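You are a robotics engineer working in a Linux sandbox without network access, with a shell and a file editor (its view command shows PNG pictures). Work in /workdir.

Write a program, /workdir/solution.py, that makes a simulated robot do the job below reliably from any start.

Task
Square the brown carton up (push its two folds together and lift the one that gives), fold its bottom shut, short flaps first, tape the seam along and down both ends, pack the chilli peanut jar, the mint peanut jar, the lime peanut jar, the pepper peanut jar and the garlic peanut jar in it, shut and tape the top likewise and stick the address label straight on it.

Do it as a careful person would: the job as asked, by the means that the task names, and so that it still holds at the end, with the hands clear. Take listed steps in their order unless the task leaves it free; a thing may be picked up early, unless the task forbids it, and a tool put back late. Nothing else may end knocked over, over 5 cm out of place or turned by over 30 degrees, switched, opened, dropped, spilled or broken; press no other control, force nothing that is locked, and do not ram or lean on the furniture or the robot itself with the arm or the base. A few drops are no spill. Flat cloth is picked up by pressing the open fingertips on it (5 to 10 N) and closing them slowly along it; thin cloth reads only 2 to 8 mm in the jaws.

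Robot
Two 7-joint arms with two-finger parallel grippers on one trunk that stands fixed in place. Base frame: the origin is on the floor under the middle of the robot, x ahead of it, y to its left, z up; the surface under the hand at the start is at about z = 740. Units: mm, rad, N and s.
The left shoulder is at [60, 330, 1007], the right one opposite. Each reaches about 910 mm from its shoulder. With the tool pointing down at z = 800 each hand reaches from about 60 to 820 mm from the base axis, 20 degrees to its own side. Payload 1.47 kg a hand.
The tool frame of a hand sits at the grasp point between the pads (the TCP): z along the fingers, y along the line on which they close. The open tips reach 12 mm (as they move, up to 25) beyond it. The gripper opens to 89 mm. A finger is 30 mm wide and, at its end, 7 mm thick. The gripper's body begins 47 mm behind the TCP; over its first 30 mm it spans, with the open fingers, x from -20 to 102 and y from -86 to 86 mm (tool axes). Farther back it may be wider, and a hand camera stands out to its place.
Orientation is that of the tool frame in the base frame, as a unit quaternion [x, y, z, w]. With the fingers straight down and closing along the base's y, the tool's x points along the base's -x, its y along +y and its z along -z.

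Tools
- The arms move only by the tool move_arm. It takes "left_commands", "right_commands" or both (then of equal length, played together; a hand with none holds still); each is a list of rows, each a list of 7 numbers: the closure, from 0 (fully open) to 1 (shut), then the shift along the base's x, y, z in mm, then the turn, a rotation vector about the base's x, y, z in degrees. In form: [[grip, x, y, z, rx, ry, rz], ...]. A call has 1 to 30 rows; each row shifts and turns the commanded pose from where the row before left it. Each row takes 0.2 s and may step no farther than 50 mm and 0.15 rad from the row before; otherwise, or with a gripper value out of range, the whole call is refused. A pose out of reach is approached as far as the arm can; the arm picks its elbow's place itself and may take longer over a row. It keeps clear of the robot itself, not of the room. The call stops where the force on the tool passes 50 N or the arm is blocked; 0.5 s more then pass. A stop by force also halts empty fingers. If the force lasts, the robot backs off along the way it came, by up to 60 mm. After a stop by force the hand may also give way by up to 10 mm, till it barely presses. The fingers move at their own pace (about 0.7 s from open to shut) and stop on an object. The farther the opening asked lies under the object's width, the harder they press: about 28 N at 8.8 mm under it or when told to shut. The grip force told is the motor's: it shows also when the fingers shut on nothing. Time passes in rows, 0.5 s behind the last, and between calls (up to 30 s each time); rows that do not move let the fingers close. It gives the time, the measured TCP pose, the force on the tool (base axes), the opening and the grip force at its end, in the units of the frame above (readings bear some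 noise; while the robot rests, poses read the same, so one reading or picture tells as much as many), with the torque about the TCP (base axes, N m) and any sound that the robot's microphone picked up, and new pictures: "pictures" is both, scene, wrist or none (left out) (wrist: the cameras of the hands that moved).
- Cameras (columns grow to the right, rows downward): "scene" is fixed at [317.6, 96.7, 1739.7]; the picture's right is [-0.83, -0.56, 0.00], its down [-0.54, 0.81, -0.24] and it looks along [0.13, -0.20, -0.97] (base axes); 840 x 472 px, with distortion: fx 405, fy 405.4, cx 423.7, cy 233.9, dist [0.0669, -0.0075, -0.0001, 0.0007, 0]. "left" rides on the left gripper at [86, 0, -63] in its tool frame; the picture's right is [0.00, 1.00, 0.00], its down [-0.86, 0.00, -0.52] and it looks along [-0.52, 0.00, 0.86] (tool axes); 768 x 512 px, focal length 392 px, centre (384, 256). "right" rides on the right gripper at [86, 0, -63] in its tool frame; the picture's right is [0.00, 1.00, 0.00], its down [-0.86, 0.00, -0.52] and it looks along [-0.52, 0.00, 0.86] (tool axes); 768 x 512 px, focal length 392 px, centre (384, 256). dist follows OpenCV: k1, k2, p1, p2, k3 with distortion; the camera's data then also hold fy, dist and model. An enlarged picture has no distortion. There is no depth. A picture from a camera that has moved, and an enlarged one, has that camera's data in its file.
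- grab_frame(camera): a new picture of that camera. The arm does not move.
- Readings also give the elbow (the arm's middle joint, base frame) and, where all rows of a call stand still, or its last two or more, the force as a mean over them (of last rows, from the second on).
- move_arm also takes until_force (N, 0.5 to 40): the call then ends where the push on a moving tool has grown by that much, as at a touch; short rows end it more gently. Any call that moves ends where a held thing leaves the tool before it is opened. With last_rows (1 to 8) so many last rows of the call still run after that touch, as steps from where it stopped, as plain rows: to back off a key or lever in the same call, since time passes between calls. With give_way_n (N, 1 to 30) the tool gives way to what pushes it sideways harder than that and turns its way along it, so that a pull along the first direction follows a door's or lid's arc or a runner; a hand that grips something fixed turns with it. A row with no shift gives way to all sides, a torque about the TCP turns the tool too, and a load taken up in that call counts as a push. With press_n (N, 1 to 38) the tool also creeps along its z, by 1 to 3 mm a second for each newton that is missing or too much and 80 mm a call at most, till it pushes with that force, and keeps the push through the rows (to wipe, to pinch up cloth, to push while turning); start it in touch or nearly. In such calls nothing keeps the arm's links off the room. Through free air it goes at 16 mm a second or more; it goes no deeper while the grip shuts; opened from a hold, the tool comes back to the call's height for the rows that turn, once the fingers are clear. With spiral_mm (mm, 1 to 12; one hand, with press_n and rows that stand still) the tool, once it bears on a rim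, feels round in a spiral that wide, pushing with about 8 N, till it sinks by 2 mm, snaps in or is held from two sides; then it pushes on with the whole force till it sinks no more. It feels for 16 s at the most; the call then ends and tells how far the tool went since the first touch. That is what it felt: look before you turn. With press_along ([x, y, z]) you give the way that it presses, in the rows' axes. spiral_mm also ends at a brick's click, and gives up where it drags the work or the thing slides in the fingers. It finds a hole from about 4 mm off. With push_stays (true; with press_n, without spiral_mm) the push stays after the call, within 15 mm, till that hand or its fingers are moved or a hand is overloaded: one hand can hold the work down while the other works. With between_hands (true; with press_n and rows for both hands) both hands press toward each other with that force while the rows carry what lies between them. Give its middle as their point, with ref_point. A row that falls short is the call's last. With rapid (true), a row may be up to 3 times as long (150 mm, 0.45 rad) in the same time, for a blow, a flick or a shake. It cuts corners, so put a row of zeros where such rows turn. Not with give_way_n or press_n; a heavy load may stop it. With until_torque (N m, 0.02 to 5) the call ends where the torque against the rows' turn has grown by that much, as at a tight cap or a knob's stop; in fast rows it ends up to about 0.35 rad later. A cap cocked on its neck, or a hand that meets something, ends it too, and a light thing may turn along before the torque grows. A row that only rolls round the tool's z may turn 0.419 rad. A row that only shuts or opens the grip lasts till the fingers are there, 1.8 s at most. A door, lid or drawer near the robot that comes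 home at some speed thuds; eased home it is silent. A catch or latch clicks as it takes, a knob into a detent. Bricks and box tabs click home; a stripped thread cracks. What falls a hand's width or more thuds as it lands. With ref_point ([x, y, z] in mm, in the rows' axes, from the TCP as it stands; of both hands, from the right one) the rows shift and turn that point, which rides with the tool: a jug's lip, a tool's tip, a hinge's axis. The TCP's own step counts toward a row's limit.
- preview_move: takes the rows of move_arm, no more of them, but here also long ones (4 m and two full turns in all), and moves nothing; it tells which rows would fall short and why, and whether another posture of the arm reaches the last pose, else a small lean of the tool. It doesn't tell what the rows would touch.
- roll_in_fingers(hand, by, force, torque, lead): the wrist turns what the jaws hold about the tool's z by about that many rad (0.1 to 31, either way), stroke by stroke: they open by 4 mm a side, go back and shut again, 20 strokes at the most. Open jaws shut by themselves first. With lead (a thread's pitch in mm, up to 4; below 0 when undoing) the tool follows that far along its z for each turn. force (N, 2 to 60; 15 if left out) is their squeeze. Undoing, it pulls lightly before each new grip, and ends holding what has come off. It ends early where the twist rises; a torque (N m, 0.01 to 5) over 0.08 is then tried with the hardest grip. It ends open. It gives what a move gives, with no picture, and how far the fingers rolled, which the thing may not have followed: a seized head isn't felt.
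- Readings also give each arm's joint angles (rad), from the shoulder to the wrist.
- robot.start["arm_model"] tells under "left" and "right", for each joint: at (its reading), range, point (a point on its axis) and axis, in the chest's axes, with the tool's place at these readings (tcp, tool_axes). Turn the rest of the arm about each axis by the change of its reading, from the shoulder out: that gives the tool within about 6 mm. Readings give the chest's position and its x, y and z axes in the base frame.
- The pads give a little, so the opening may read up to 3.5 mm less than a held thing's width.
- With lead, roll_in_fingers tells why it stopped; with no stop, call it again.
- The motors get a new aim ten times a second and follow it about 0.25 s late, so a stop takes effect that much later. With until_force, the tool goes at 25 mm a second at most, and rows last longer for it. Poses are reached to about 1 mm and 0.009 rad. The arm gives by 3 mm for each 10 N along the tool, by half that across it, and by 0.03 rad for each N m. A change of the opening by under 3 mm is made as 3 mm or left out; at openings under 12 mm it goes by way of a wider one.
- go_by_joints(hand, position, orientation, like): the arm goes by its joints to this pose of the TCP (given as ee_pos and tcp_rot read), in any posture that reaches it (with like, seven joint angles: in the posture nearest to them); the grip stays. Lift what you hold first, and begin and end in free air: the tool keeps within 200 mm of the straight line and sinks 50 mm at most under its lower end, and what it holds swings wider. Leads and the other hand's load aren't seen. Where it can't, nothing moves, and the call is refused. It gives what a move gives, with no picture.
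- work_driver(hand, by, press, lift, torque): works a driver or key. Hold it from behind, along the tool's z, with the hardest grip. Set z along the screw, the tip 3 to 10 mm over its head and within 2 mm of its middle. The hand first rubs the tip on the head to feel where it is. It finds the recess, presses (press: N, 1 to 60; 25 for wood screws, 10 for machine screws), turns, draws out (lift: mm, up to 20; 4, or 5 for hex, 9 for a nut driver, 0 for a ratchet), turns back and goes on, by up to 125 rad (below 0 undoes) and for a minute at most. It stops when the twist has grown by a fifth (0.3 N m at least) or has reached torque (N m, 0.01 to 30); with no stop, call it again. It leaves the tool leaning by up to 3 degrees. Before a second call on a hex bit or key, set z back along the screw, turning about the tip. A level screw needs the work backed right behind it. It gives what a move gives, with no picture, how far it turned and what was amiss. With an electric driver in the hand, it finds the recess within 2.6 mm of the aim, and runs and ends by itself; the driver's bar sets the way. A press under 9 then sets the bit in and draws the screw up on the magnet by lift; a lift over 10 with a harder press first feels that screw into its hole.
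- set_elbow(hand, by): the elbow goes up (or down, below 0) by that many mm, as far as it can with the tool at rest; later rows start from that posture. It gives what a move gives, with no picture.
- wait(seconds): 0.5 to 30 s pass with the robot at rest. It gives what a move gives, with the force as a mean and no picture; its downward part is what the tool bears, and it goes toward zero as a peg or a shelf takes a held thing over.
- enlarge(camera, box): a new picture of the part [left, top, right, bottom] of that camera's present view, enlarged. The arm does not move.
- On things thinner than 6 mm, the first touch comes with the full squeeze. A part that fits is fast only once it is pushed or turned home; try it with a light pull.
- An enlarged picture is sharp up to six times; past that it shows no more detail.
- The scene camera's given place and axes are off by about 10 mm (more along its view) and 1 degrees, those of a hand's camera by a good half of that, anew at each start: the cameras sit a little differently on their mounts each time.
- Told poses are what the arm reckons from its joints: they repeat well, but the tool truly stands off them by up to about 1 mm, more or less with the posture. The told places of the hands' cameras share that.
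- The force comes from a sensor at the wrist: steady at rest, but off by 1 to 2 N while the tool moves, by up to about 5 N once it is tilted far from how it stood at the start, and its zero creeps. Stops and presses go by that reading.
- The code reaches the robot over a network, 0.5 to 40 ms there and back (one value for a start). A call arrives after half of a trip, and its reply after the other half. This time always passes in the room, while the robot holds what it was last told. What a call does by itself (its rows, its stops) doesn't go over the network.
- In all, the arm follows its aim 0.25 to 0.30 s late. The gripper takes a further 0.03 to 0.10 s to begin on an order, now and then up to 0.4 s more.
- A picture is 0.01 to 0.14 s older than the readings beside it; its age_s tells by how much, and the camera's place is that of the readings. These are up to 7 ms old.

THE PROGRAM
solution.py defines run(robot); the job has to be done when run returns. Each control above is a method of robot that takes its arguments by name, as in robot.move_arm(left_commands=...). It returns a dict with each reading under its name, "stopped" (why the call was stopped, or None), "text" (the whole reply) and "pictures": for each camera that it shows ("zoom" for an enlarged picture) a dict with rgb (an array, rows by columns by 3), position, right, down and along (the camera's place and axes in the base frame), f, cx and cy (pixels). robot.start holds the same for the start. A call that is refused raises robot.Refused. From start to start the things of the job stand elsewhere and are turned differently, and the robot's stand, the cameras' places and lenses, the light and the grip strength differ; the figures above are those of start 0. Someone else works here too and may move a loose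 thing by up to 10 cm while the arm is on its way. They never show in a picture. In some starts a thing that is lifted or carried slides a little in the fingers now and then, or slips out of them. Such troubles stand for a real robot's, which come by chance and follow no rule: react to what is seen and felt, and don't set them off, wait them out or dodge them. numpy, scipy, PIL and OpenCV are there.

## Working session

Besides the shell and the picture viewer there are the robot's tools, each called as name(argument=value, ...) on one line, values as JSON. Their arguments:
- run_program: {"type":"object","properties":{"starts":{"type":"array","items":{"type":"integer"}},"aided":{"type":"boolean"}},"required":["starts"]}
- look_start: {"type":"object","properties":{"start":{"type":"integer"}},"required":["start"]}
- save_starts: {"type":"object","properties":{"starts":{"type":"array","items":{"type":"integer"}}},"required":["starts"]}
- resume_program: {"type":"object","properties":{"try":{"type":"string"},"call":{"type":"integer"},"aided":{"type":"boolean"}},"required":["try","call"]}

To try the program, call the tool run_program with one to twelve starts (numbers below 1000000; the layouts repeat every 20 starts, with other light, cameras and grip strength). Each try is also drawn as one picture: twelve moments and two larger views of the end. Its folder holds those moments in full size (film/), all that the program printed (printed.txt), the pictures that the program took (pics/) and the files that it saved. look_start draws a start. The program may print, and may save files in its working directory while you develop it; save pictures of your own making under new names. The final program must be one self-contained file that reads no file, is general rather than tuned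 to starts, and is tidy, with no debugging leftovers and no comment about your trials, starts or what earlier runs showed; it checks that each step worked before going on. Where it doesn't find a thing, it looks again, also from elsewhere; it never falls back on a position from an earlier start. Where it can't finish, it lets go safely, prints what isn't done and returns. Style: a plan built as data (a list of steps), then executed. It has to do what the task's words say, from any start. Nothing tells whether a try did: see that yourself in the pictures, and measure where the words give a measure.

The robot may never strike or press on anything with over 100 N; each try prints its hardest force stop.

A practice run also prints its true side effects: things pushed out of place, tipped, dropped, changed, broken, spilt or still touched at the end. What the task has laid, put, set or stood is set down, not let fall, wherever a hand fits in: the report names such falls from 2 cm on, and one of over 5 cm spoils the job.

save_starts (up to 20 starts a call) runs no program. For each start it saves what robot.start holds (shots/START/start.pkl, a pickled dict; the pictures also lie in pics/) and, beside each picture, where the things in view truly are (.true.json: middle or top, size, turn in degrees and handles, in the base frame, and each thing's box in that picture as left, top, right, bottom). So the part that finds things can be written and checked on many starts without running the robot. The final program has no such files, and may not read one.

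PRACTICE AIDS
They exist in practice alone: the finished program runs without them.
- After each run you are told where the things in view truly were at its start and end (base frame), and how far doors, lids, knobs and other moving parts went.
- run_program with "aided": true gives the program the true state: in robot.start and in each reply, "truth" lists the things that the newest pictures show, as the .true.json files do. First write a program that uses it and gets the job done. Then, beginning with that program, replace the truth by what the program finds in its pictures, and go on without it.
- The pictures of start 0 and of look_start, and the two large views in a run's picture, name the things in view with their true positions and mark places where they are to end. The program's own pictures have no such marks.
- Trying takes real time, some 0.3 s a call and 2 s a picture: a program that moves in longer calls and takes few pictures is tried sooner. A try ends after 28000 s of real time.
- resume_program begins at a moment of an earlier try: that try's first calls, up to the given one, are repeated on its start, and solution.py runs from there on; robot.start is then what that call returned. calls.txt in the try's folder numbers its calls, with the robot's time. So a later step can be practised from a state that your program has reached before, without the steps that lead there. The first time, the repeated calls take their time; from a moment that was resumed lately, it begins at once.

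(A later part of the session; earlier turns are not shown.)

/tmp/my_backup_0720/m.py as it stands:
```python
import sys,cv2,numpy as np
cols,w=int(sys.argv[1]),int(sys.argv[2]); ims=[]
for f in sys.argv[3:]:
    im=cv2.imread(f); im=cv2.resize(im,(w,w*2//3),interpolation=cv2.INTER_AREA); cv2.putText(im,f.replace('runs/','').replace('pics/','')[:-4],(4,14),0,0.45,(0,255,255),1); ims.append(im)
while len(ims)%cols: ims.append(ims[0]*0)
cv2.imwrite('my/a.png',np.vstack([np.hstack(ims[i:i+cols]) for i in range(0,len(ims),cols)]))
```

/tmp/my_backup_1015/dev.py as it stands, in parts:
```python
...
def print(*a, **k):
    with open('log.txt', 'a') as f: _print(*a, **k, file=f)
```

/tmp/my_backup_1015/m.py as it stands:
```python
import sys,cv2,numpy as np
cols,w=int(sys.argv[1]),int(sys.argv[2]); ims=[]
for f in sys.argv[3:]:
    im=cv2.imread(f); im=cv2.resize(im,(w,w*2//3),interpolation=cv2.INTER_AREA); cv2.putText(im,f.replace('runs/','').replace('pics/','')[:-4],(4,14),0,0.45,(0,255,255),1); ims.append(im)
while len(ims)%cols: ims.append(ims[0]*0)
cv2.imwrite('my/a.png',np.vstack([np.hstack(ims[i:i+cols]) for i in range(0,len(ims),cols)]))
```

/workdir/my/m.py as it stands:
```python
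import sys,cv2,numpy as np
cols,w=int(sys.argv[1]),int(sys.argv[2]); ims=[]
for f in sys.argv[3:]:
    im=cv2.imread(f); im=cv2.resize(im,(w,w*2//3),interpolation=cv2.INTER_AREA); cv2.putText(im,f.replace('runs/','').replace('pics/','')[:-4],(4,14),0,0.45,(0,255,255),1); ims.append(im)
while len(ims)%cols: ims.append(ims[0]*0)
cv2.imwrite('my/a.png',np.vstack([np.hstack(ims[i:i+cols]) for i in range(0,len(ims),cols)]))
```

View /workdir/my/b.png

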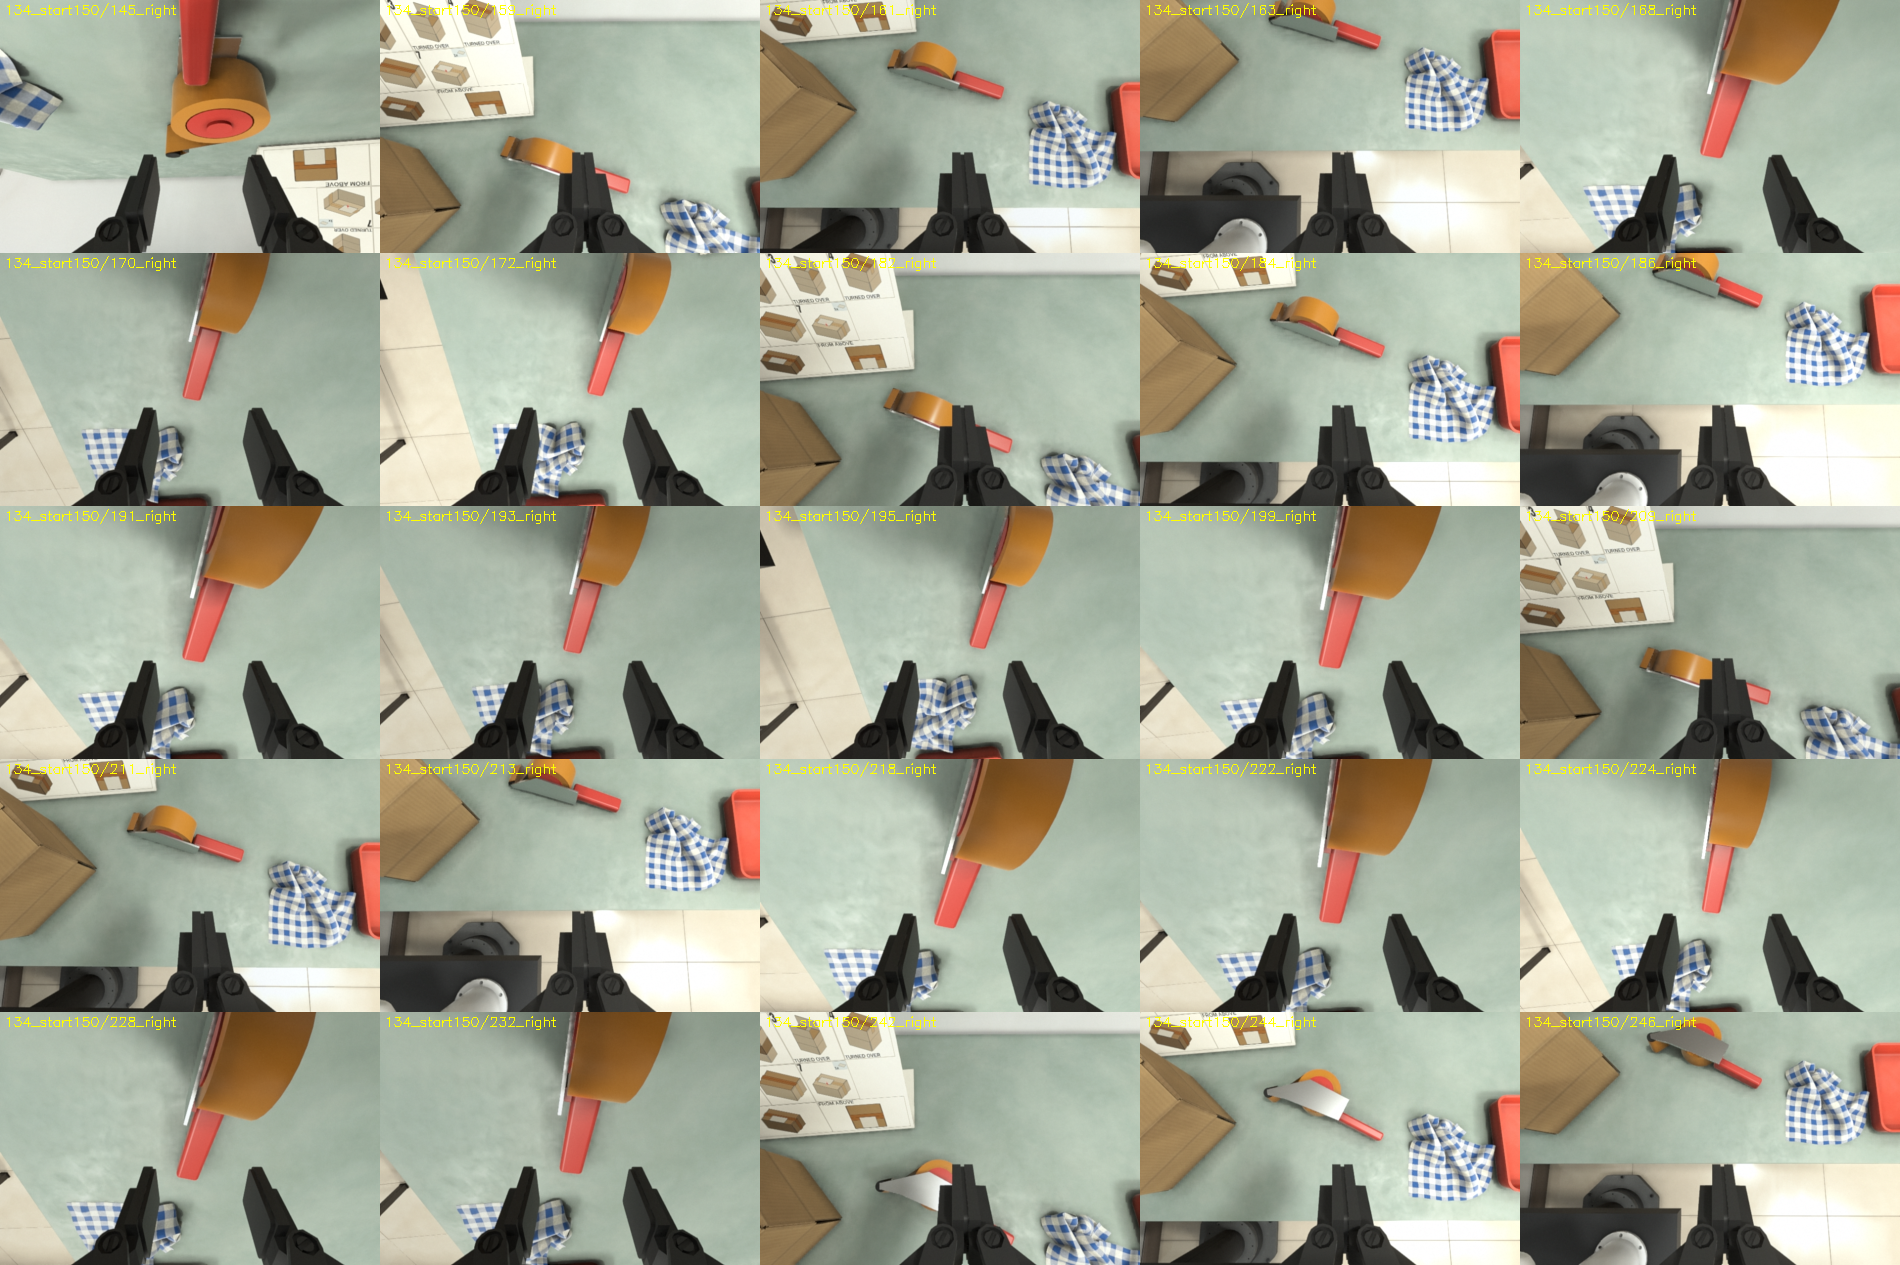

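View /workdir/my/a.png

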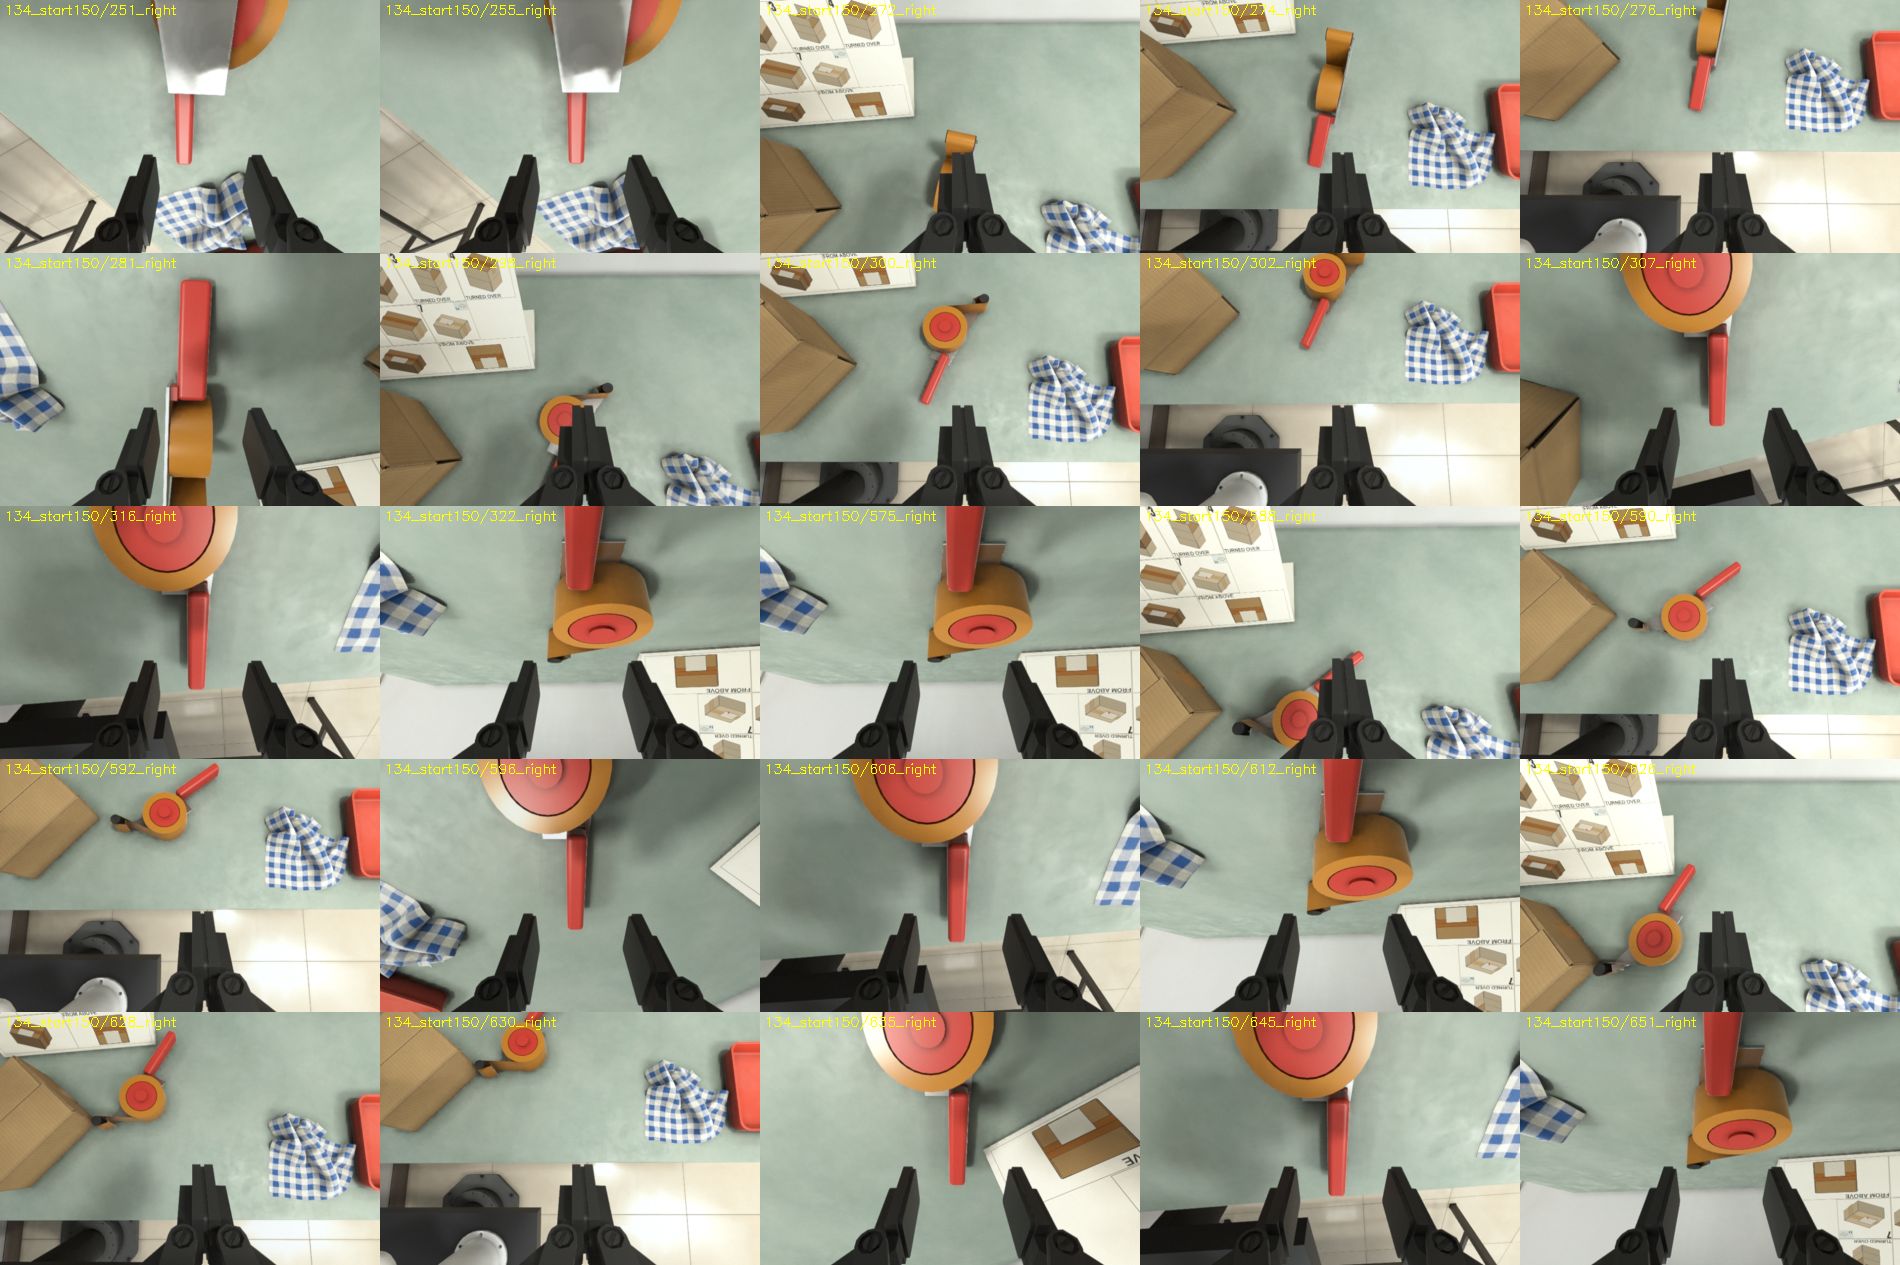

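```bash
cd /workdir; cat my/res.sh; cat my/h.sh; cat my/gunh.py | head -60; sed -n 527,600p runs/134_start150/calls.txt | tr '\n' ';'; cat > solution.py <<'E'
def run(robot):
    print(robot.start['text'][:1500])
E
```

```text
#!/bin/bash
# usage: my/res.sh RUN JOBN FIRST LAST [CALL] : builds solution.py that resumes from the dumped state, at PLAN[FIRST..LAST]
cd /workdir; d=$(ls -d runs/$1* | head -1); n=${5:-$2}
printf 'STATE = %s\ndef run(robot):\n    resume(robot, STATE, %s, %s)\n' "$(cat $d/job_$2.txt)" $3 $4 | my/mk.sh $(basename $d) $n
#!/bin/bash
# usage: my/h.sh HARNESS FUNC RUN JOBN CALL ARGS
cd /workdir; (cat my/$1; printf 'STATE = %s\ndef run(robot):\n    %s(robot, STATE, %s)\n' "$(cat runs/$3/job_$4.txt)" $2 "$6") | my/mk.sh $3 $5 | grep -v "link 8" | cut -c1-200 | head -30
def tell(job):
    if DRY: return
    job.robot.grab_frame(camera='scene'); t = job.robot.truth.get('red tape gun', {})
    print('  TRUE', job.robot.n, 'red tape gun' in job.robot.seen, {k: v for k, v in t.items() if k not in ('name', 'size', 'box')})
def unroll(job, rest):
    arms = job.arms
    gun, now = job.gun, 'flat'
    def above(gun):
        arms.swing('right', over_gun(gun, 250, 54, AHEAD), POSTURES['over fallen gun']); return dict(right=[over_gun(gun, 140, 54, AHEAD)])
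    gun = job.close_in(GUN, gun, above)
    up, width = (14, HANDLE_WIDTH + 4) if now == 'on edge' else (0, HANDLE_WIDTH)
    grasp_gun(arms, over_gun(gun, up, 54, AHEAD), width)
    arms.shift('right', 70 * UP, step=8)
    if isinstance(rest, Frame):
        arms.move('right', *[over_gun(gun.toward(rest, t), 70, 0, AHEAD) for t in (0.25, 0.5, 0.75, 1)], step=25, turn=5.5)
        with suppress(OutOfReach): lay_gun(arms, over_gun(rest, 0, 54, AHEAD))
        return
    P = ROLLING_PLACE
    arms.move('right', over_gun(P, 110, 0, AHEAD), over_gun(P, 130, 0, rx(60) @ AHEAD), over_gun(P, 185, 0, rx(128) @ AHEAD), step=15, turn=5, rest=1)
    arms.release('right', 70)
    arms.move('right', arms.aim['right'].shifted(40 * UP), over_gun(P, 220, 70, rx(70) @ AHEAD), over_gun(P, 220, 70, AHEAD), step=25)
class Done(Exception): pass
def flip(job):
    global spot_gun, ROLLING_PLACE
    real, place = spot_gun, ROLLING_PLACE; ROLLING_PLACE = Frame((590, -660, TABLE + 29), 55)
    def spot_gun(job):
        gun, rest = real(job)
        if rest is RESTS[3] or DRY and job.robot.n > 50: raise Done
        if DRY and job.robot.n > 20: gun, rest = ROLLING_PLACE, RESTS[1]
        elif DRY: gun = job.gun_home
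        return gun, (rest._replace(roll=rx(-55), shift=V(-10, 0, 0)) if rest is FLAT else rest._replace(roll=rx(-55)))
    try: bring_gun_home(job)
    except Done: pass
    finally: spot_gun, ROLLING_PLACE = real, place
def drop(job, k):
    arms = job.arms
    arms.swing('right', over_gun(job.gun, 200, 0), POSTURES['over gun'])
    gun = job.close_in(GUN, job.gun, lambda frame: dict(right=[over_gun(frame, 110, 54)]))
    grasp_gun(arms, over_gun(gun, 0, 54))
    arms.move('right', over_gun(gun, 70, 0), step=8)
    track = arms.spell_out({'right': [*gun_way(job.carton), roller_at(job.carton, 60, 57, -20), roller_at(job.carton, 5, 35, -15)]}, 25, 5.5)['right']
    if k < 0:
        F = Frame((520, -470, TABLE), -42) if k == -1 else Frame((410, -440, TABLE), -50)
        arms.move('right', *gun_way(job.carton)[:3], roller_at(F, 0, 200, -41), roller_at(F, 0, 75, -41), step=25, turn=5.5, rest=1); arms.tare('right')
        arms.shift('right', -50 * UP, step=3, until_force=3.5); arms.release('right', 44)
        arms.shift('right', -70 * arms.aim['right'].R[:, 2], step=8)
        if k == -2:
            gun, rest = spot_gun(job)
            if DRY: gun = Frame((540, -560, 769), 130)
            arms.swing('right', gun.hand((-30, 0, 250), AHEAD), POSTURES['over fallen gun'] + V(0, 0, 0, 0, 0, 0, -2.6))
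            arms.move('right', gun.hand((-20, 0, 190), AHEAD), gun.hand((-70, 0, 105), AHEAD), gun.hand((-115, 0, 55), AHEAD), gun.hand((-150, 0, 50), ry(-10) @ AHEAD), gun.hand((-130, 0, 150), AHEAD), step=8)
        return
    print('DROP', k, 'of', len(track), track[k].p)
    arms.holds['right'] = None
    arms.go(right=track[:k] + [track[k].opened(30)] * 2 + [track[k].opened(80)], rest=5)
def guntests(robot, state, tests):
    state = dict(state, gun_home=state['gun']); del state['aim']
    job = Job(robot, state=state)
    for test in tests:
        print('TEST', test, job.robot.n)
527 1079.8 s move_arm;528 1081.0 s move_arm;529 1082.1 s move_arm;530 1084.5 s move_arm;531 1091.5 s move_arm;532 1092.8 s move_arm;533 1094.2 s move_arm;534 1095.3 s move_arm;535 1096.9 s move_arm;536 1097.7 s move_arm;537 1100.8 s go_by_joints;538 1100.9 s grab_frame;539 1102.2 s go_by_joints;540 1102.3 s grab_frame;541 1103.6 s go_by_joints;542 1103.6 s grab_frame;543 1136.0 s go_by_joints;544 1137.8 s move_arm;545 1138.8 s wait;546 1138.9 s grab_frame;547 1141.4 s move_arm;548 1142.6 s move_arm;549 1143.7 s move_arm;550 1146.1 s move_arm;551 1152.3 s move_arm;552 1155.8 s move_arm;553 1156.8 s move_arm;554 1158.8 s move_arm;555 1158.8 s grab_frame;556 1160.8 s move_arm;557 1160.9 s grab_frame;558 1164.9 s go_by_joints;559 1166.3 s move_arm;560 1167.3 s wait;561 1167.4 s grab_frame;562 1170.5 s move_arm;563 1171.7 s move_arm;564 1173.0 s move_arm;565 1176.1 s move_arm;566 1183.5 s move_arm;567 1184.6 s move_arm;568 1186.2 s move_arm;569 1187.5 s move_arm;570 1188.7 s move_arm;571 1189.9 s move_arm;572 1191.2 s move_arm;573 1192.8 s move_arm;574 1195.0 s go_by_joints;575 1195.0 s grab_frame;576 1196.4 s go_by_joints;577 1196.4 s grab_frame;578 1197.8 s go_by_joints;579 1197.8 s grab_frame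;580 1230.4 s go_by_joints;581 1232.2 s move_arm;582 1233.3 s wait;583 1233.3 s grab_frame;584 1235.9 s move_arm;585 1237.8 s move_arm;586 1239.8 s move_arm;587 1242.2 s move_arm;588 1248.7 s move_arm;589 1250.5 s move_arm;590 1254.0 s move_arm;591 1255.2 s move_arm;592 1257.2 s move_arm;593 1257.2 s grab_frame;594 1259.3 s move_arm;595 1259.3 s grab_frame;596 1263.4 s go_by_joints;597 1264.8 s move_arm;598 1265.8 s wait;599 1265.8 s grab_frame;600 1268.2 s move_arm;
```

resume_program(try="134_start150", call=123)

```text
start 150: the program ran to its end; ended at 226 s after 0 calls; force stops 0; side effects: carton back bottom is still touched; carton front bottom is still touched; tape gun is still touched; picture: runs/135_start150/film.png
truly, at the start (base frame, mm): brown carton middle [477.0, -149.0, 742.0], turned -65.0 degrees; chilli peanut jar middle [372.0, 175.0, 788.0], turned -103.0 degrees; brown carton inside top [436.0, -168.0, 838.0], turned -65.0 degrees; mint peanut jar middle [411.0, 80.0, 788.0], turned -94.0 degrees; lime peanut jar middle [464.0, 168.0, 788.0], turned -85.0 degrees; pepper peanut jar middle [503.0, 73.0, 788.0], turned -103.0 degrees; garlic peanut jar middle [555.0, 161.0, 788.0], turned -94.0 degrees; address label middle [694.0, 107.0, 815.0], turned -114.0 degrees; brown carton left bottom flap middle [382.0, -170.0, 749.0], turned to 0.0 degrees (shut 90.0, open 0.0); brown carton front bottom flap middle [387.0, -190.0, 742.0], turned to 0.0 degrees (shut 90.0, open 0.0); brown carton left wall middle [469.0, -131.0, 749.0], turned to 2.0 degrees (shut 90.0, open 0.0); brown carton left top flap middle [555.0, -91.0, 749.0], turned to 0.0 degrees (shut 90.0, open 0.0); brown carton back bottom flap middle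 [467.0, -363.0, 752.0], turned to 0.0 degrees (shut 90.0, open 0.0); brown carton front top flap middle [567.0, -107.0, 742.0], turned to 0.0 degrees (shut 90.0, open 0.0); brown carton back wall middle [556.0, -321.0, 752.0], turned to 178.0 degrees (shut 90.0, open 0.0); brown carton back top flap middle [646.0, -280.0, 752.0], turned to 0.0 degrees (shut 90.0, open 0.0)
truly, at the end (base frame, mm): brown carton middle [578.0, -82.0, 886.0], turned 137.0 degrees; chilli peanut jar middle [372.0, 175.0, 788.0], turned -103.0 degrees; brown carton inside top [512.0, -153.0, 931.0], turned 137.0 degrees; mint peanut jar middle [411.0, 80.0, 788.0], turned -94.0 degrees; lime peanut jar middle [464.0, 168.0, 788.0], turned -85.0 degrees; pepper peanut jar middle [503.0, 73.0, 788.0], turned -103.0 degrees; garlic peanut jar middle [555.0, 161.0, 788.0], turned -94.0 degrees; address label middle [694.0, 107.0, 815.0], turned -114.0 degrees; brown carton right bottom flap middle [459.0, -105.0, 933.0], turned to 90.0 degrees (shut 90.0, open 0.0); red tape gun middle [496.0, -548.0, 834.0], turned -7.0 degrees; brown carton back bottom flap middle [475.0, -184.0, 937.0], turned to 90.3 degrees (shut 90.0, open 0.0); brown carton right wall middle [424.0, -72.0, 886.0], turned to 88.0 degrees (shut 90.0, open 0.0); brown carton front bottom flap middle [545.0, -118.0, 937.0], turned to 90.2 degrees (shut 90.0, open 0.0); brown carton back wall middle [442.0, -220.0, 886.0], turned to 92.0 degrees (shut 90.0, open 0.0); brown carton left bottom flap middle [561.0, -197.0, 933.0], turned to 90.0 degrees (shut 90.0, open 0.0); brown carton right top flap middle [425.0, -72.0, 792.0], turned to 0.8 degrees (shut 90.0, open 0.0)
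truly, parts that move: brown carton left bottom flap turns from 90 (shut) to 0 (open) degrees: 0 at the start, -0.3 to 90 on the way, 90 at the end; brown carton front bottom flap turns from 90 (shut) to 0 (open) degrees: 0 at the start, -5.9 to 90.2 on the way, 90.2 at the end; brown carton left wall turns from 90 (shut) to 0 (open) degrees: 2 at the start, 2 to 128.3 on the way, 88 at the end; brown carton left top flap turns from 90 (shut) to 0 (open) degrees: 0 at the start, -0.1 to 0.1 on the way, 0.1 at the end; brown carton back bottom flap turns from 90 (shut) to 0 (open) degrees: 0 at the start, -5.5 to 90.3 on the way, 90.3 at the end; brown carton front top flap turns from 90 (shut) to 0 (open) degrees: 0 at the start, -0.2 to 3.2 on the way, 0.3 at the end; brown carton back wall turns from 90 (shut) to 0 (open) degrees: 178 at the start, 51.7 to 178 on the way, 92 at the end; brown carton back top flap turns from 90 (shut) to 0 (open) degrees: 0 at the start, -0.3 to 3.2 on the way, 2.5 at the end
time: 226.4
left_ee_pos: [458.3, -103.1, 962.5]
left_tcp_rot: [-0.411, 0.902, -0.121, 0.055]
left_contact_force: [-6.5, 6.5, 19.5]
left_wrist_torque: [0.1, 0.11, -0.01]
left_grip_width: 0.0
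left_finger_force: 22.4
left_joint angles: [0.344, 0.251, 0.536, 1.862, -0.225, 0.808, -1.304]
left_elbow: [161.0, 265.9, 1280.0]
right_ee_pos: [440.9, -559.0, 840.2]
right_tcp_rot: [0.054, 0.958, -0.015, 0.283]
right_contact_force: [0.3, 0.5, -3.9]
right_wrist_torque: [-0.12, 0.38, -0.05]
right_grip_width: 22.1
right_finger_force: 27.6
right_joint angles: [0.072, -0.005, -0.559, 2.574, 1.424, 0.201, 1.403]
right_elbow: [104.9, -355.1, 1300.1]
right joints allow a turn about the tool's z of: [1.571, -4.363]
chest position: [-0.2, 0.2, 1007.1]
chest axes: [[1.0, 0.0, 0.0004], [0.0, 1.0, -0.0002], [-0.0004, 0.0002, 1.0]]
```

resume_program(try="134_start150", call=124)

```text
start 150: the program ran to its end; ended at 233 s after 0 calls; force stops 0; side effects: carton back bottom is still touched; carton front bottom is still touched; tape gun is still touched; picture: runs/136_start150/film.png
truly, at the start (base frame, mm): brown carton middle [477.0, -149.0, 742.0], turned -65.0 degrees; chilli peanut jar middle [372.0, 175.0, 788.0], turned -103.0 degrees; brown carton inside top [436.0, -168.0, 838.0], turned -65.0 degrees; mint peanut jar middle [411.0, 80.0, 788.0], turned -94.0 degrees; lime peanut jar middle [464.0, 168.0, 788.0], turned -85.0 degrees; pepper peanut jar middle [503.0, 73.0, 788.0], turned -103.0 degrees; garlic peanut jar middle [555.0, 161.0, 788.0], turned -94.0 degrees; address label middle [694.0, 107.0, 815.0], turned -114.0 degrees; brown carton left bottom flap middle [382.0, -170.0, 749.0], turned to 0.0 degrees (shut 90.0, open 0.0); brown carton front bottom flap middle [387.0, -190.0, 742.0], turned to 0.0 degrees (shut 90.0, open 0.0); brown carton left wall middle [469.0, -131.0, 749.0], turned to 2.0 degrees (shut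 90.0, open 0.0); brown carton left top flap middle [555.0, -91.0, 749.0], turned to 0.0 degrees (shut 90.0, open 0.0); brown carton back bottom flap middle [467.0, -363.0, 752.0], turned to 0.0 degrees (shut 90.0, open 0.0); brown carton front top flap middle [567.0, -107.0, 742.0], turned to 0.0 degrees (shut 90.0, open 0.0); brown carton back wall middle [556.0, -321.0, 752.0], turned to 178.0 degrees (shut 90.0, open 0.0); brown carton back top flap middle [646.0, -280.0, 752.0], turned to 0.0 degrees (shut 90.0, open 0.0)
truly, at the end (base frame, mm): brown carton middle [578.0, -82.0, 886.0], turned 137.0 degrees; chilli peanut jar middle [372.0, 175.0, 788.0], turned -103.0 degrees; brown carton inside top [513.0, -153.0, 931.0], turned 137.0 degrees; mint peanut jar middle [411.0, 80.0, 788.0], turned -94.0 degrees; lime peanut jar middle [464.0, 168.0, 788.0], turned -85.0 degrees; pepper peanut jar middle [503.0, 73.0, 788.0], turned -103.0 degrees; garlic peanut jar middle [555.0, 161.0, 788.0], turned -94.0 degrees; address label middle [694.0, 107.0, 815.0], turned -114.0 degrees; brown carton right bottom flap middle [459.0, -106.0, 933.0], turned to 90.0 degrees (shut 90.0, open 0.0); red tape gun middle [533.0, -491.0, 943.0], turned 131.0 degrees; brown carton back bottom flap middle [475.0, -185.0, 937.0], turned to 90.2 degrees (shut 90.0, open 0.0); brown carton right wall middle [425.0, -72.0, 886.0], turned to 88.0 degrees (shut 90.0, open 0.0); brown carton front bottom flap middle [546.0, -118.0, 937.0], turned to 90.2 degrees (shut 90.0, open 0.0); brown carton back wall middle [442.0, -220.0, 886.0], turned to 92.0 degrees (shut 90.0, open 0.0); brown carton left bottom flap middle [562.0, -197.0, 933.0], turned to 90.0 degrees (shut 90.0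, open 0.0); brown carton right top flap middle [425.0, -72.0, 792.0], turned to 0.8 degrees (shut 90.0, open 0.0)
truly, parts that move: brown carton left bottom flap turns from 90 (shut) to 0 (open) degrees: 0 at the start, 0 to 90 on the way, 90 at the end; brown carton front bottom flap turns from 90 (shut) to 0 (open) degrees: 0 at the start, 0 to 90.2 on the way, 90.2 at the end; brown carton left wall turns from 90 (shut) to 0 (open) degrees: 2 at the start, 2 to 2 on the way, 2 at the end; brown carton left top flap turns from 90 (shut) to 0 (open) degrees: 0 at the start, 0 to 0 on the way, 0 at the end; brown carton back bottom flap turns from 90 (shut) to 0 (open) degrees: 0 at the start, 0 to 90.3 on the way, 90.2 at the end; brown carton front top flap turns from 90 (shut) to 0 (open) degrees: 0 at the start, 0 to 0 on the way, 0 at the end; brown carton back wall turns from 90 (shut) to 0 (open) degrees: 178 at the start, 92 to 178 on the way, 92 at the end; brown carton back top flap turns from 90 (shut) to 0 (open) degrees: 0 at the start, 0 to 0 on the way, 0 at the end
time: 233.0
left_ee_pos: [458.6, -103.4, 962.5]
left_tcp_rot: [-0.41, 0.902, -0.121, 0.055]
left_contact_force: [-5.4, 5.2, 18.9]
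left_wrist_torque: [0.1, 0.09, -0.03]
left_grip_width: 0.0
left_finger_force: 22.4
left_joint angles: [0.344, 0.251, 0.536, 1.862, -0.225, 0.806, -1.304]
left_elbow: [161.0, 265.9, 1280.0]
right_ee_pos: [577.9, -517.9, 965.6]
right_tcp_rot: [0.917, -0.317, -0.1, -0.222]
right_contact_force: [-0.4, 1.3, -5.3]
right_wrist_torque: [-0.29, -0.33, -0.03]
right_grip_width: 22.1
right_finger_force: 27.6
right_joint angles: [-0.265, 0.531, -0.356, 1.37, 0.548, 1.611, -0.014]
right_elbow: [238.9, -398.1, 1235.1]
right joints allow a turn about the tool's z of: [3.142, -3.142]
chest position: [-0.1, 0.1, 1007.1]
chest axes: [[1.0, -0.0001, 0.0003], [0.0001, 1.0, -0.0001], [-0.0003, 0.0001, 1.0]]
```

```bash
cd /workdir; cp my/solution_134.txt solution.py; cmp solution.py runs/134_start165/solution.py && echo "identical to the tested file"; grep -nE "open\(|pickle|import |truth|\.save|imwrite|sleep" solution.py; grep -niE "trial|start [0-9]|earlier run|debug|todo" solution.py; sed -n '/^# -* the things/,/^# -* the tape gun/p' solution.py | head -5; grep -n "^# ----" solution.py
```

```text
identical to the tested file
6:import re
7:from collections import namedtuple
8:from contextlib import suppress
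9:from itertools import combinations, product
11:import cv2
12:import numpy as np
13:from scipy.ndimage import map_coordinates
14:from scipy.optimize import least_squares, minimize
15:from scipy.spatial.transform import Rotation
17:# ---------------------------------------------------------------- geometry
149:# ---------------------------------------------------------------- moving
344:# ---------------------------------------------------------------- seeing
624:# ---------------------------------------------------------------- the carton
979:# ---------------------------------------------------------------- the tape gun
1353:# ---------------------------------------------------------------- turning over, packing
1630:# ---------------------------------------------------------------- the label
1743:# ---------------------------------------------------------------- the plan
```

```bash
cd /workdir; ls runs/134_start164/pics/*.png | xargs -n1 basename | sed 's/.png//' | awk -F_ '$1>225 && $1<380' | tr '\n' ' '; echo; ls runs/134_start165/pics/*.png | xargs -n1 basename | sed 's/.png//' | awk -F_ '$1>290 && $1<430' | tr '\n' ' '; echo; grep -n "in the way of the fingers" solution.py; cat my/p2_a.py my/p2_d.py | grep -vE "#dev$|^\s*(show|snap|joints|peek)\(" | grep -nE '#|"""' | cut -c1-150
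```

```text
226_right 242_left 243_right 250_left 251_right 258_left 259_left 266_left 267_right 275_left 280_left 281_left 287_left 288_right 297_left 301_left 302_left 308_left 309_right 318_left 322_left 323_left 330_left 331_right 339_left 343_left 344_left 351_left 352_right 360_left 365_left 366_right 373_left 374_right 
291_left 292_left 299_left 300_right 308_left 313_left 314_left 323_left 325_left 327_left 329_left 332_left 334_left 339_left 353_left 370_left 375_left 376_left 382_left 383_right 391_left 396_left 397_left 403_left 404_right 412_left 418_left 419_right 425_left 426_right 
787:        raise Missed('something is in the way of the fingers')
1448:        raise Missed('something is in the way of the fingers')
1:# ---------------------------------------------------------------- the carton
6:LONG, SHORT = 117.0, 96.5            # from the carton's middle to the hinges of its short and long flaps
7:FLAP = 97.0                          # from a flap's hinge to its edge
8:HOLD_U = -62.0                       # where along the seam the left hand holds the flaps down
9:FOLD_A, FOLD_C = 115.0, -305.0       # the outer folds of the flat carton, from the middle of its lower long wall
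10:WORK = Frame((510, -148, 0), -42)    # where both hands and the tape gun can get at the carton
11:PACK = Frame((435, -140, 0), -70)    # where the left hand reaches both it and the jars
12:BOTTOM_UP, UPRIGHT = TABLE + 193.5, TABLE + 98.0    # the height of its upper hinges
14:# Rough joint angles that tell the arm which of its postures to take for a pose.
36:GUN_ROLL, ROLL_RADIUS = (130, 27), 56.0     # the middle of the tape roll, from the gun's handle
42:SURVEY = [  # for each hand: its place, its turn about the vertical and its lean
52:    """The squared carton, from the table up to a height over its upper hinges."""
58:    """Looks over the table from several sides, which calibrates the cameras, and finds the things."""
87:    """Notes where the jars stand that are in view. Returns whether one of them is not where it was."""
97:    """How near the points come to an upright drum with the top given."""
108:    """Where along the folds to work, so that the left hand clears the jars and the right one the tape roll."""
121:    """Pushes the two folds together, lifts the one that gives and bends the tube past square, so that it stays open."""
206:Clasp = namedtuple('Clasp', 'droop left right')    # how far the hands point down, and where their cameras face
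210:    """A shut fingertip against one of two opposite walls; the walls face along the frame's y."""
221:    """Closes both hands on two walls; returns the half distance at which they press with the force given."""
233:    """Clasps the carton, lifts its middle to a height, rolls it by the turn on its way, sets it down and lets go."""
245:    """Takes the lying tube between both hands, lays it straight ahead and stands it with its bottom flaps up."""
262:    """Pinches both short flaps, which squares the carton, and takes it to the place given."""
289:    """The fingertips' end face on a flap that is folded in by the angle given, its middle that far from the hinge."""
301:    """The carton's frame, set on the thin dark line between its long flaps; None if no such line shows."""
309:    """Folds the short flaps, then the long ones. The left hand stays across the seam."""
355:# ---------------------------------------------------------------- the label
356:# The label's own axes, from its middle: x along it, away from the end that overhangs the feeder.
358:PANEL, PINCH = 38.0, 20.0     # the label bends in thirds; the fingertips end this far from the first bend
359:LEVEL = V((0, 0, 1), (1, 0, 0), (0, 1, 0))    # fingers along x, closing vertically, camera toward +y
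360:ON_FEEDER, HANGING = (20, 0, 0), (20, 35, 40)     # how steeply the thirds slope down, from the fingers on
362:LABEL_PLACE = V(0, -45, LID + 2)     # on the near long flap, in the carton's axes
366:    """Points along the label from the fingertips to its far end, which stays where it is when the label lies flat."""
376:    """The shut carton's frame, set midway between the long edges of its top."""
384:    """The least turn of the hand against the label that keeps the wrist clear of the carton."""
394:    """Pinches the label's free end and peels it off the feeder, while the right camera watches."""
420:    """Lays the label down from its far end, holds that with the right hand and draws the left hand out."""
451:    """Rubs the whole label down from its far end on, while the left hand holds the carton, and checks how it lies."""
```

```bash
cd /workdir; sed -n 744,826p solution.py; sed -n 8,50p runs/134_start164/calls.txt | tr '\n' ';'; P=runs/134_start165/pics; python3 my/m.py 4 450 $P/{323,334,339,353}_left.png $(ls runs/134_start164/pics/0[1-4]*_left.png | head -4) $(ls runs/134_start164/pics/0[1-4]*_right.png | head -4)
```

```text
    """Pushes the two folds together, lifts the one that gives and bends the tube past square, so that it stays open."""
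    arms, flat, lane = job.arms, job.carton, 0

    def pusher(y, z, lean, edge=-15):
        return flat.hand((lane, y, z), rx(lean - 90) @ ACROSS, part=(edge, 0, tips(0)))

    def lifter(y, z, lean=12):
        return flat.hand((lane, y, z), rx(lean) @ AHEAD, part=(0, 6.5, tips(0)))

    def fold_c(angle):
        return FOLD_C + min(135, 220 * (1 - cos(angle)))

    def push(angle, squeeze):
        return pusher(fold_c(angle) - 1 + squeeze, np.interp(angle, [20, 40, 60, 90], [0.5, 4, 7, 14]),
                      np.interp(angle, [35, 60, 90], [72, 88, 120]))

    def lift(angle, squeeze):
        arm = 230 - squeeze
        return lifter(fold_c(angle) + 193 + arm * cos(angle),
                      3 + arm * sin(angle) - np.interp(angle, [0, 50, 70], [9, 7, 8]),
                      np.interp(angle, [50, 90], [12, 2]))

    def top(angle, dz):
        return pusher(fold_c(90) + 135 + 230 * cos(angle), 5 + 230 * sin(angle) + dz, 122, 15)

    def beside_folds(*heights):
        return dict(left=[lifter(FOLD_A + 5, z + 0.5, 15) for z in heights],
                    right=[pusher(FOLD_C - 12, z, 72) for z in heights])

    def over_folds(frame):
        nonlocal flat
        job.carton = flat = frame
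        return beside_folds(105)

    arms.go(left=[arms.aim['left'].opened(0)], right=[arms.aim['right'].opened(0)])
    arms.swing('left', lifter(FOLD_A + 14, 220), POSTURES['lift fold'])
    arms.swing('right', pusher(FOLD_C - 14, 220, 72), POSTURES['push fold'])
    job.carton = flat = job.close_in(FLAT_CARTON, flat, over_folds)
    lane = free_lane(job, beside_folds(2))
    arms.go(**beside_folds(105, 60), step=20)
    arms.tare(*HANDS)
    if arms.go(**beside_folds(2), step=5, until_force=6):
        arms.go(**beside_folds(105), step=15)
        raise Missed('something is in the way of the fingers')

    angle, along = 0, 7
    try:
        for _ in range(4):
            arms.go(left=[lift(2, along)], right=[push(2, along)], step=4, rest=2)
            missing = 18 - arms.force('left') @ flat.R[:, 1]
            if abs(missing) < 2:
                break
            along += np.clip(0.5 * missing, -4, 4)
        if missing > 6:
            raise Missed('the folds are not between the fingers')
        squeeze = along
        for angle in range(10, 91, 10):
            squeeze = np.interp(angle, [10, 40], [squeeze, 3])
            arms.go(left=[lift(angle - 5, along), lift(angle, along)],
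                    right=[push(angle - 5, squeeze), push(angle, squeeze)], step=10, rest=1)
            felt = arms.force('left') @ flat.R @ V(0, cos(angle), sin(angle))
            if (felt < 1.5 or angle >= 40 and np.linalg.norm(arms.force('right')) > 20):
                raise Missed('the fold does not rise')
            along += 0.5 * (np.interp(angle, [10, 30, 50, 70], [10, 5, 5, 6]) - felt)
    except Failed as trouble:
        back = range(angle, 0, -10)
        arms.go(left=[lift(a, along) for a in back], right=[push(a, 0) for a in back], step=10)
        arms.go(**beside_folds(12, 105), step=15)
        raise Missed(str(trouble)) from None

    lane, aside = 0, arms.aim['right'].shifted(flat.R @ V(0, -25, 15))
    arms.move('right', aside, aside.shifted(flat.R @ V(0, -25, 245)), top(90, 25), top(90, 9))
    arms.tare('right')
    arms.press('right', -UP, 5, tries=8)
    dz = arms.aim['right'].p[2] - top(90, 0).p[2]
    aside = arms.aim['left'].shifted(flat.R @ V(0, 30, 15))
    arms.move('left', aside, aside.shifted(flat.R @ V(0, 60, 0)))
    for angle in (100, 110, 120, 127, 115, 100, 91):
        arms.move('right', top(angle, dz), step=10, rest=1)
        dz += 0.25 * (arms.force('right')[2] - 5)
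    if arms.force('right')[2] < 2:
        raise Failed('the carton has not stayed open')
    job.carton = flat.shifted(0, fold_c(90) + 95, LONG + 1)
8 28.3 s move_arm;9 30.5 s go_by_joints;10 34.5 s go_by_joints;11 36.0 s move_arm;12 37.0 s wait;13 37.0 s grab_frame;14 37.0 s grab_frame;15 37.9 s grab_frame;16 38.0 s grab_frame;17 41.0 s move_arm;18 42.0 s wait;19 45.3 s move_arm;20 47.2 s move_arm;21 47.9 s move_arm;22 48.9 s go_by_joints;23 50.0 s go_by_joints;24 51.5 s move_arm;25 52.5 s wait;26 52.5 s grab_frame;27 52.5 s grab_frame;28 53.2 s grab_frame;29 53.4 s grab_frame;30 55.9 s move_arm;31 56.9 s wait;32 59.9 s move_arm;33 61.8 s move_arm;34 63.1 s move_arm;35 64.2 s move_arm;36 65.7 s move_arm;37 67.3 s move_arm;38 68.8 s move_arm;39 70.3 s move_arm;40 71.8 s move_arm;41 73.4 s move_arm;42 74.9 s move_arm;43 76.4 s move_arm;44 77.9 s move_arm;45 81.2 s move_arm;46 82.2 s wait;47 83.3 s move_arm;48 84.5 s move_arm;49 85.6 s move_arm;50 86.7 s move_arm;
```

View /workdir/my/a.png

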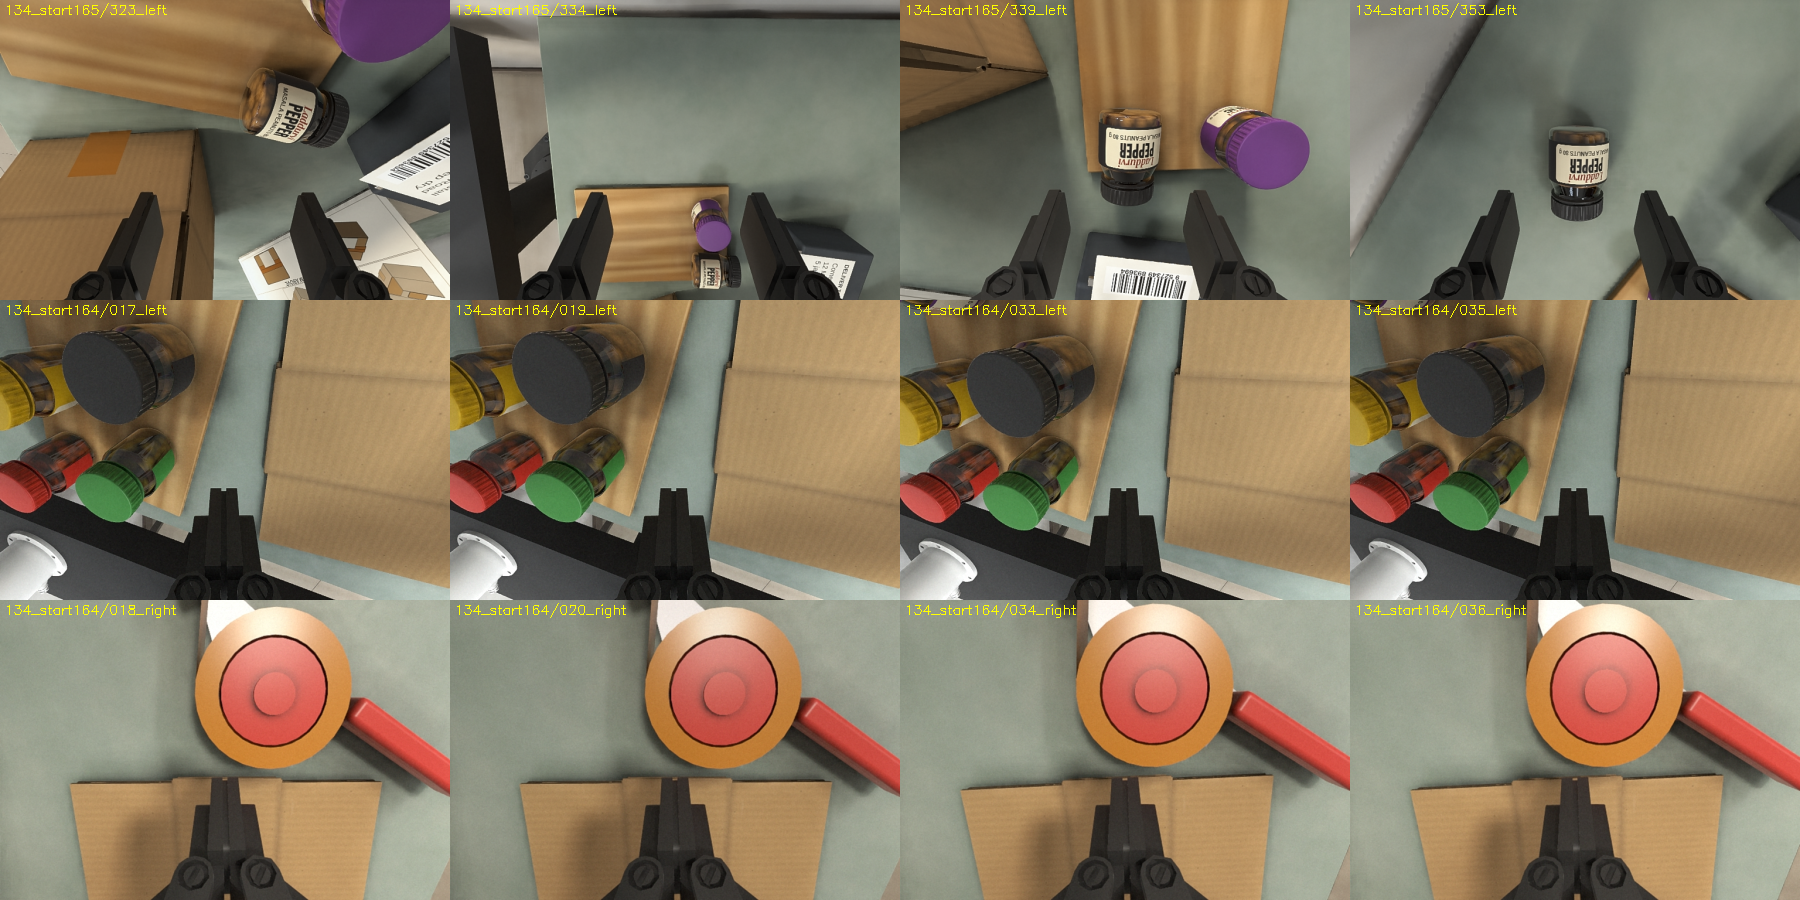

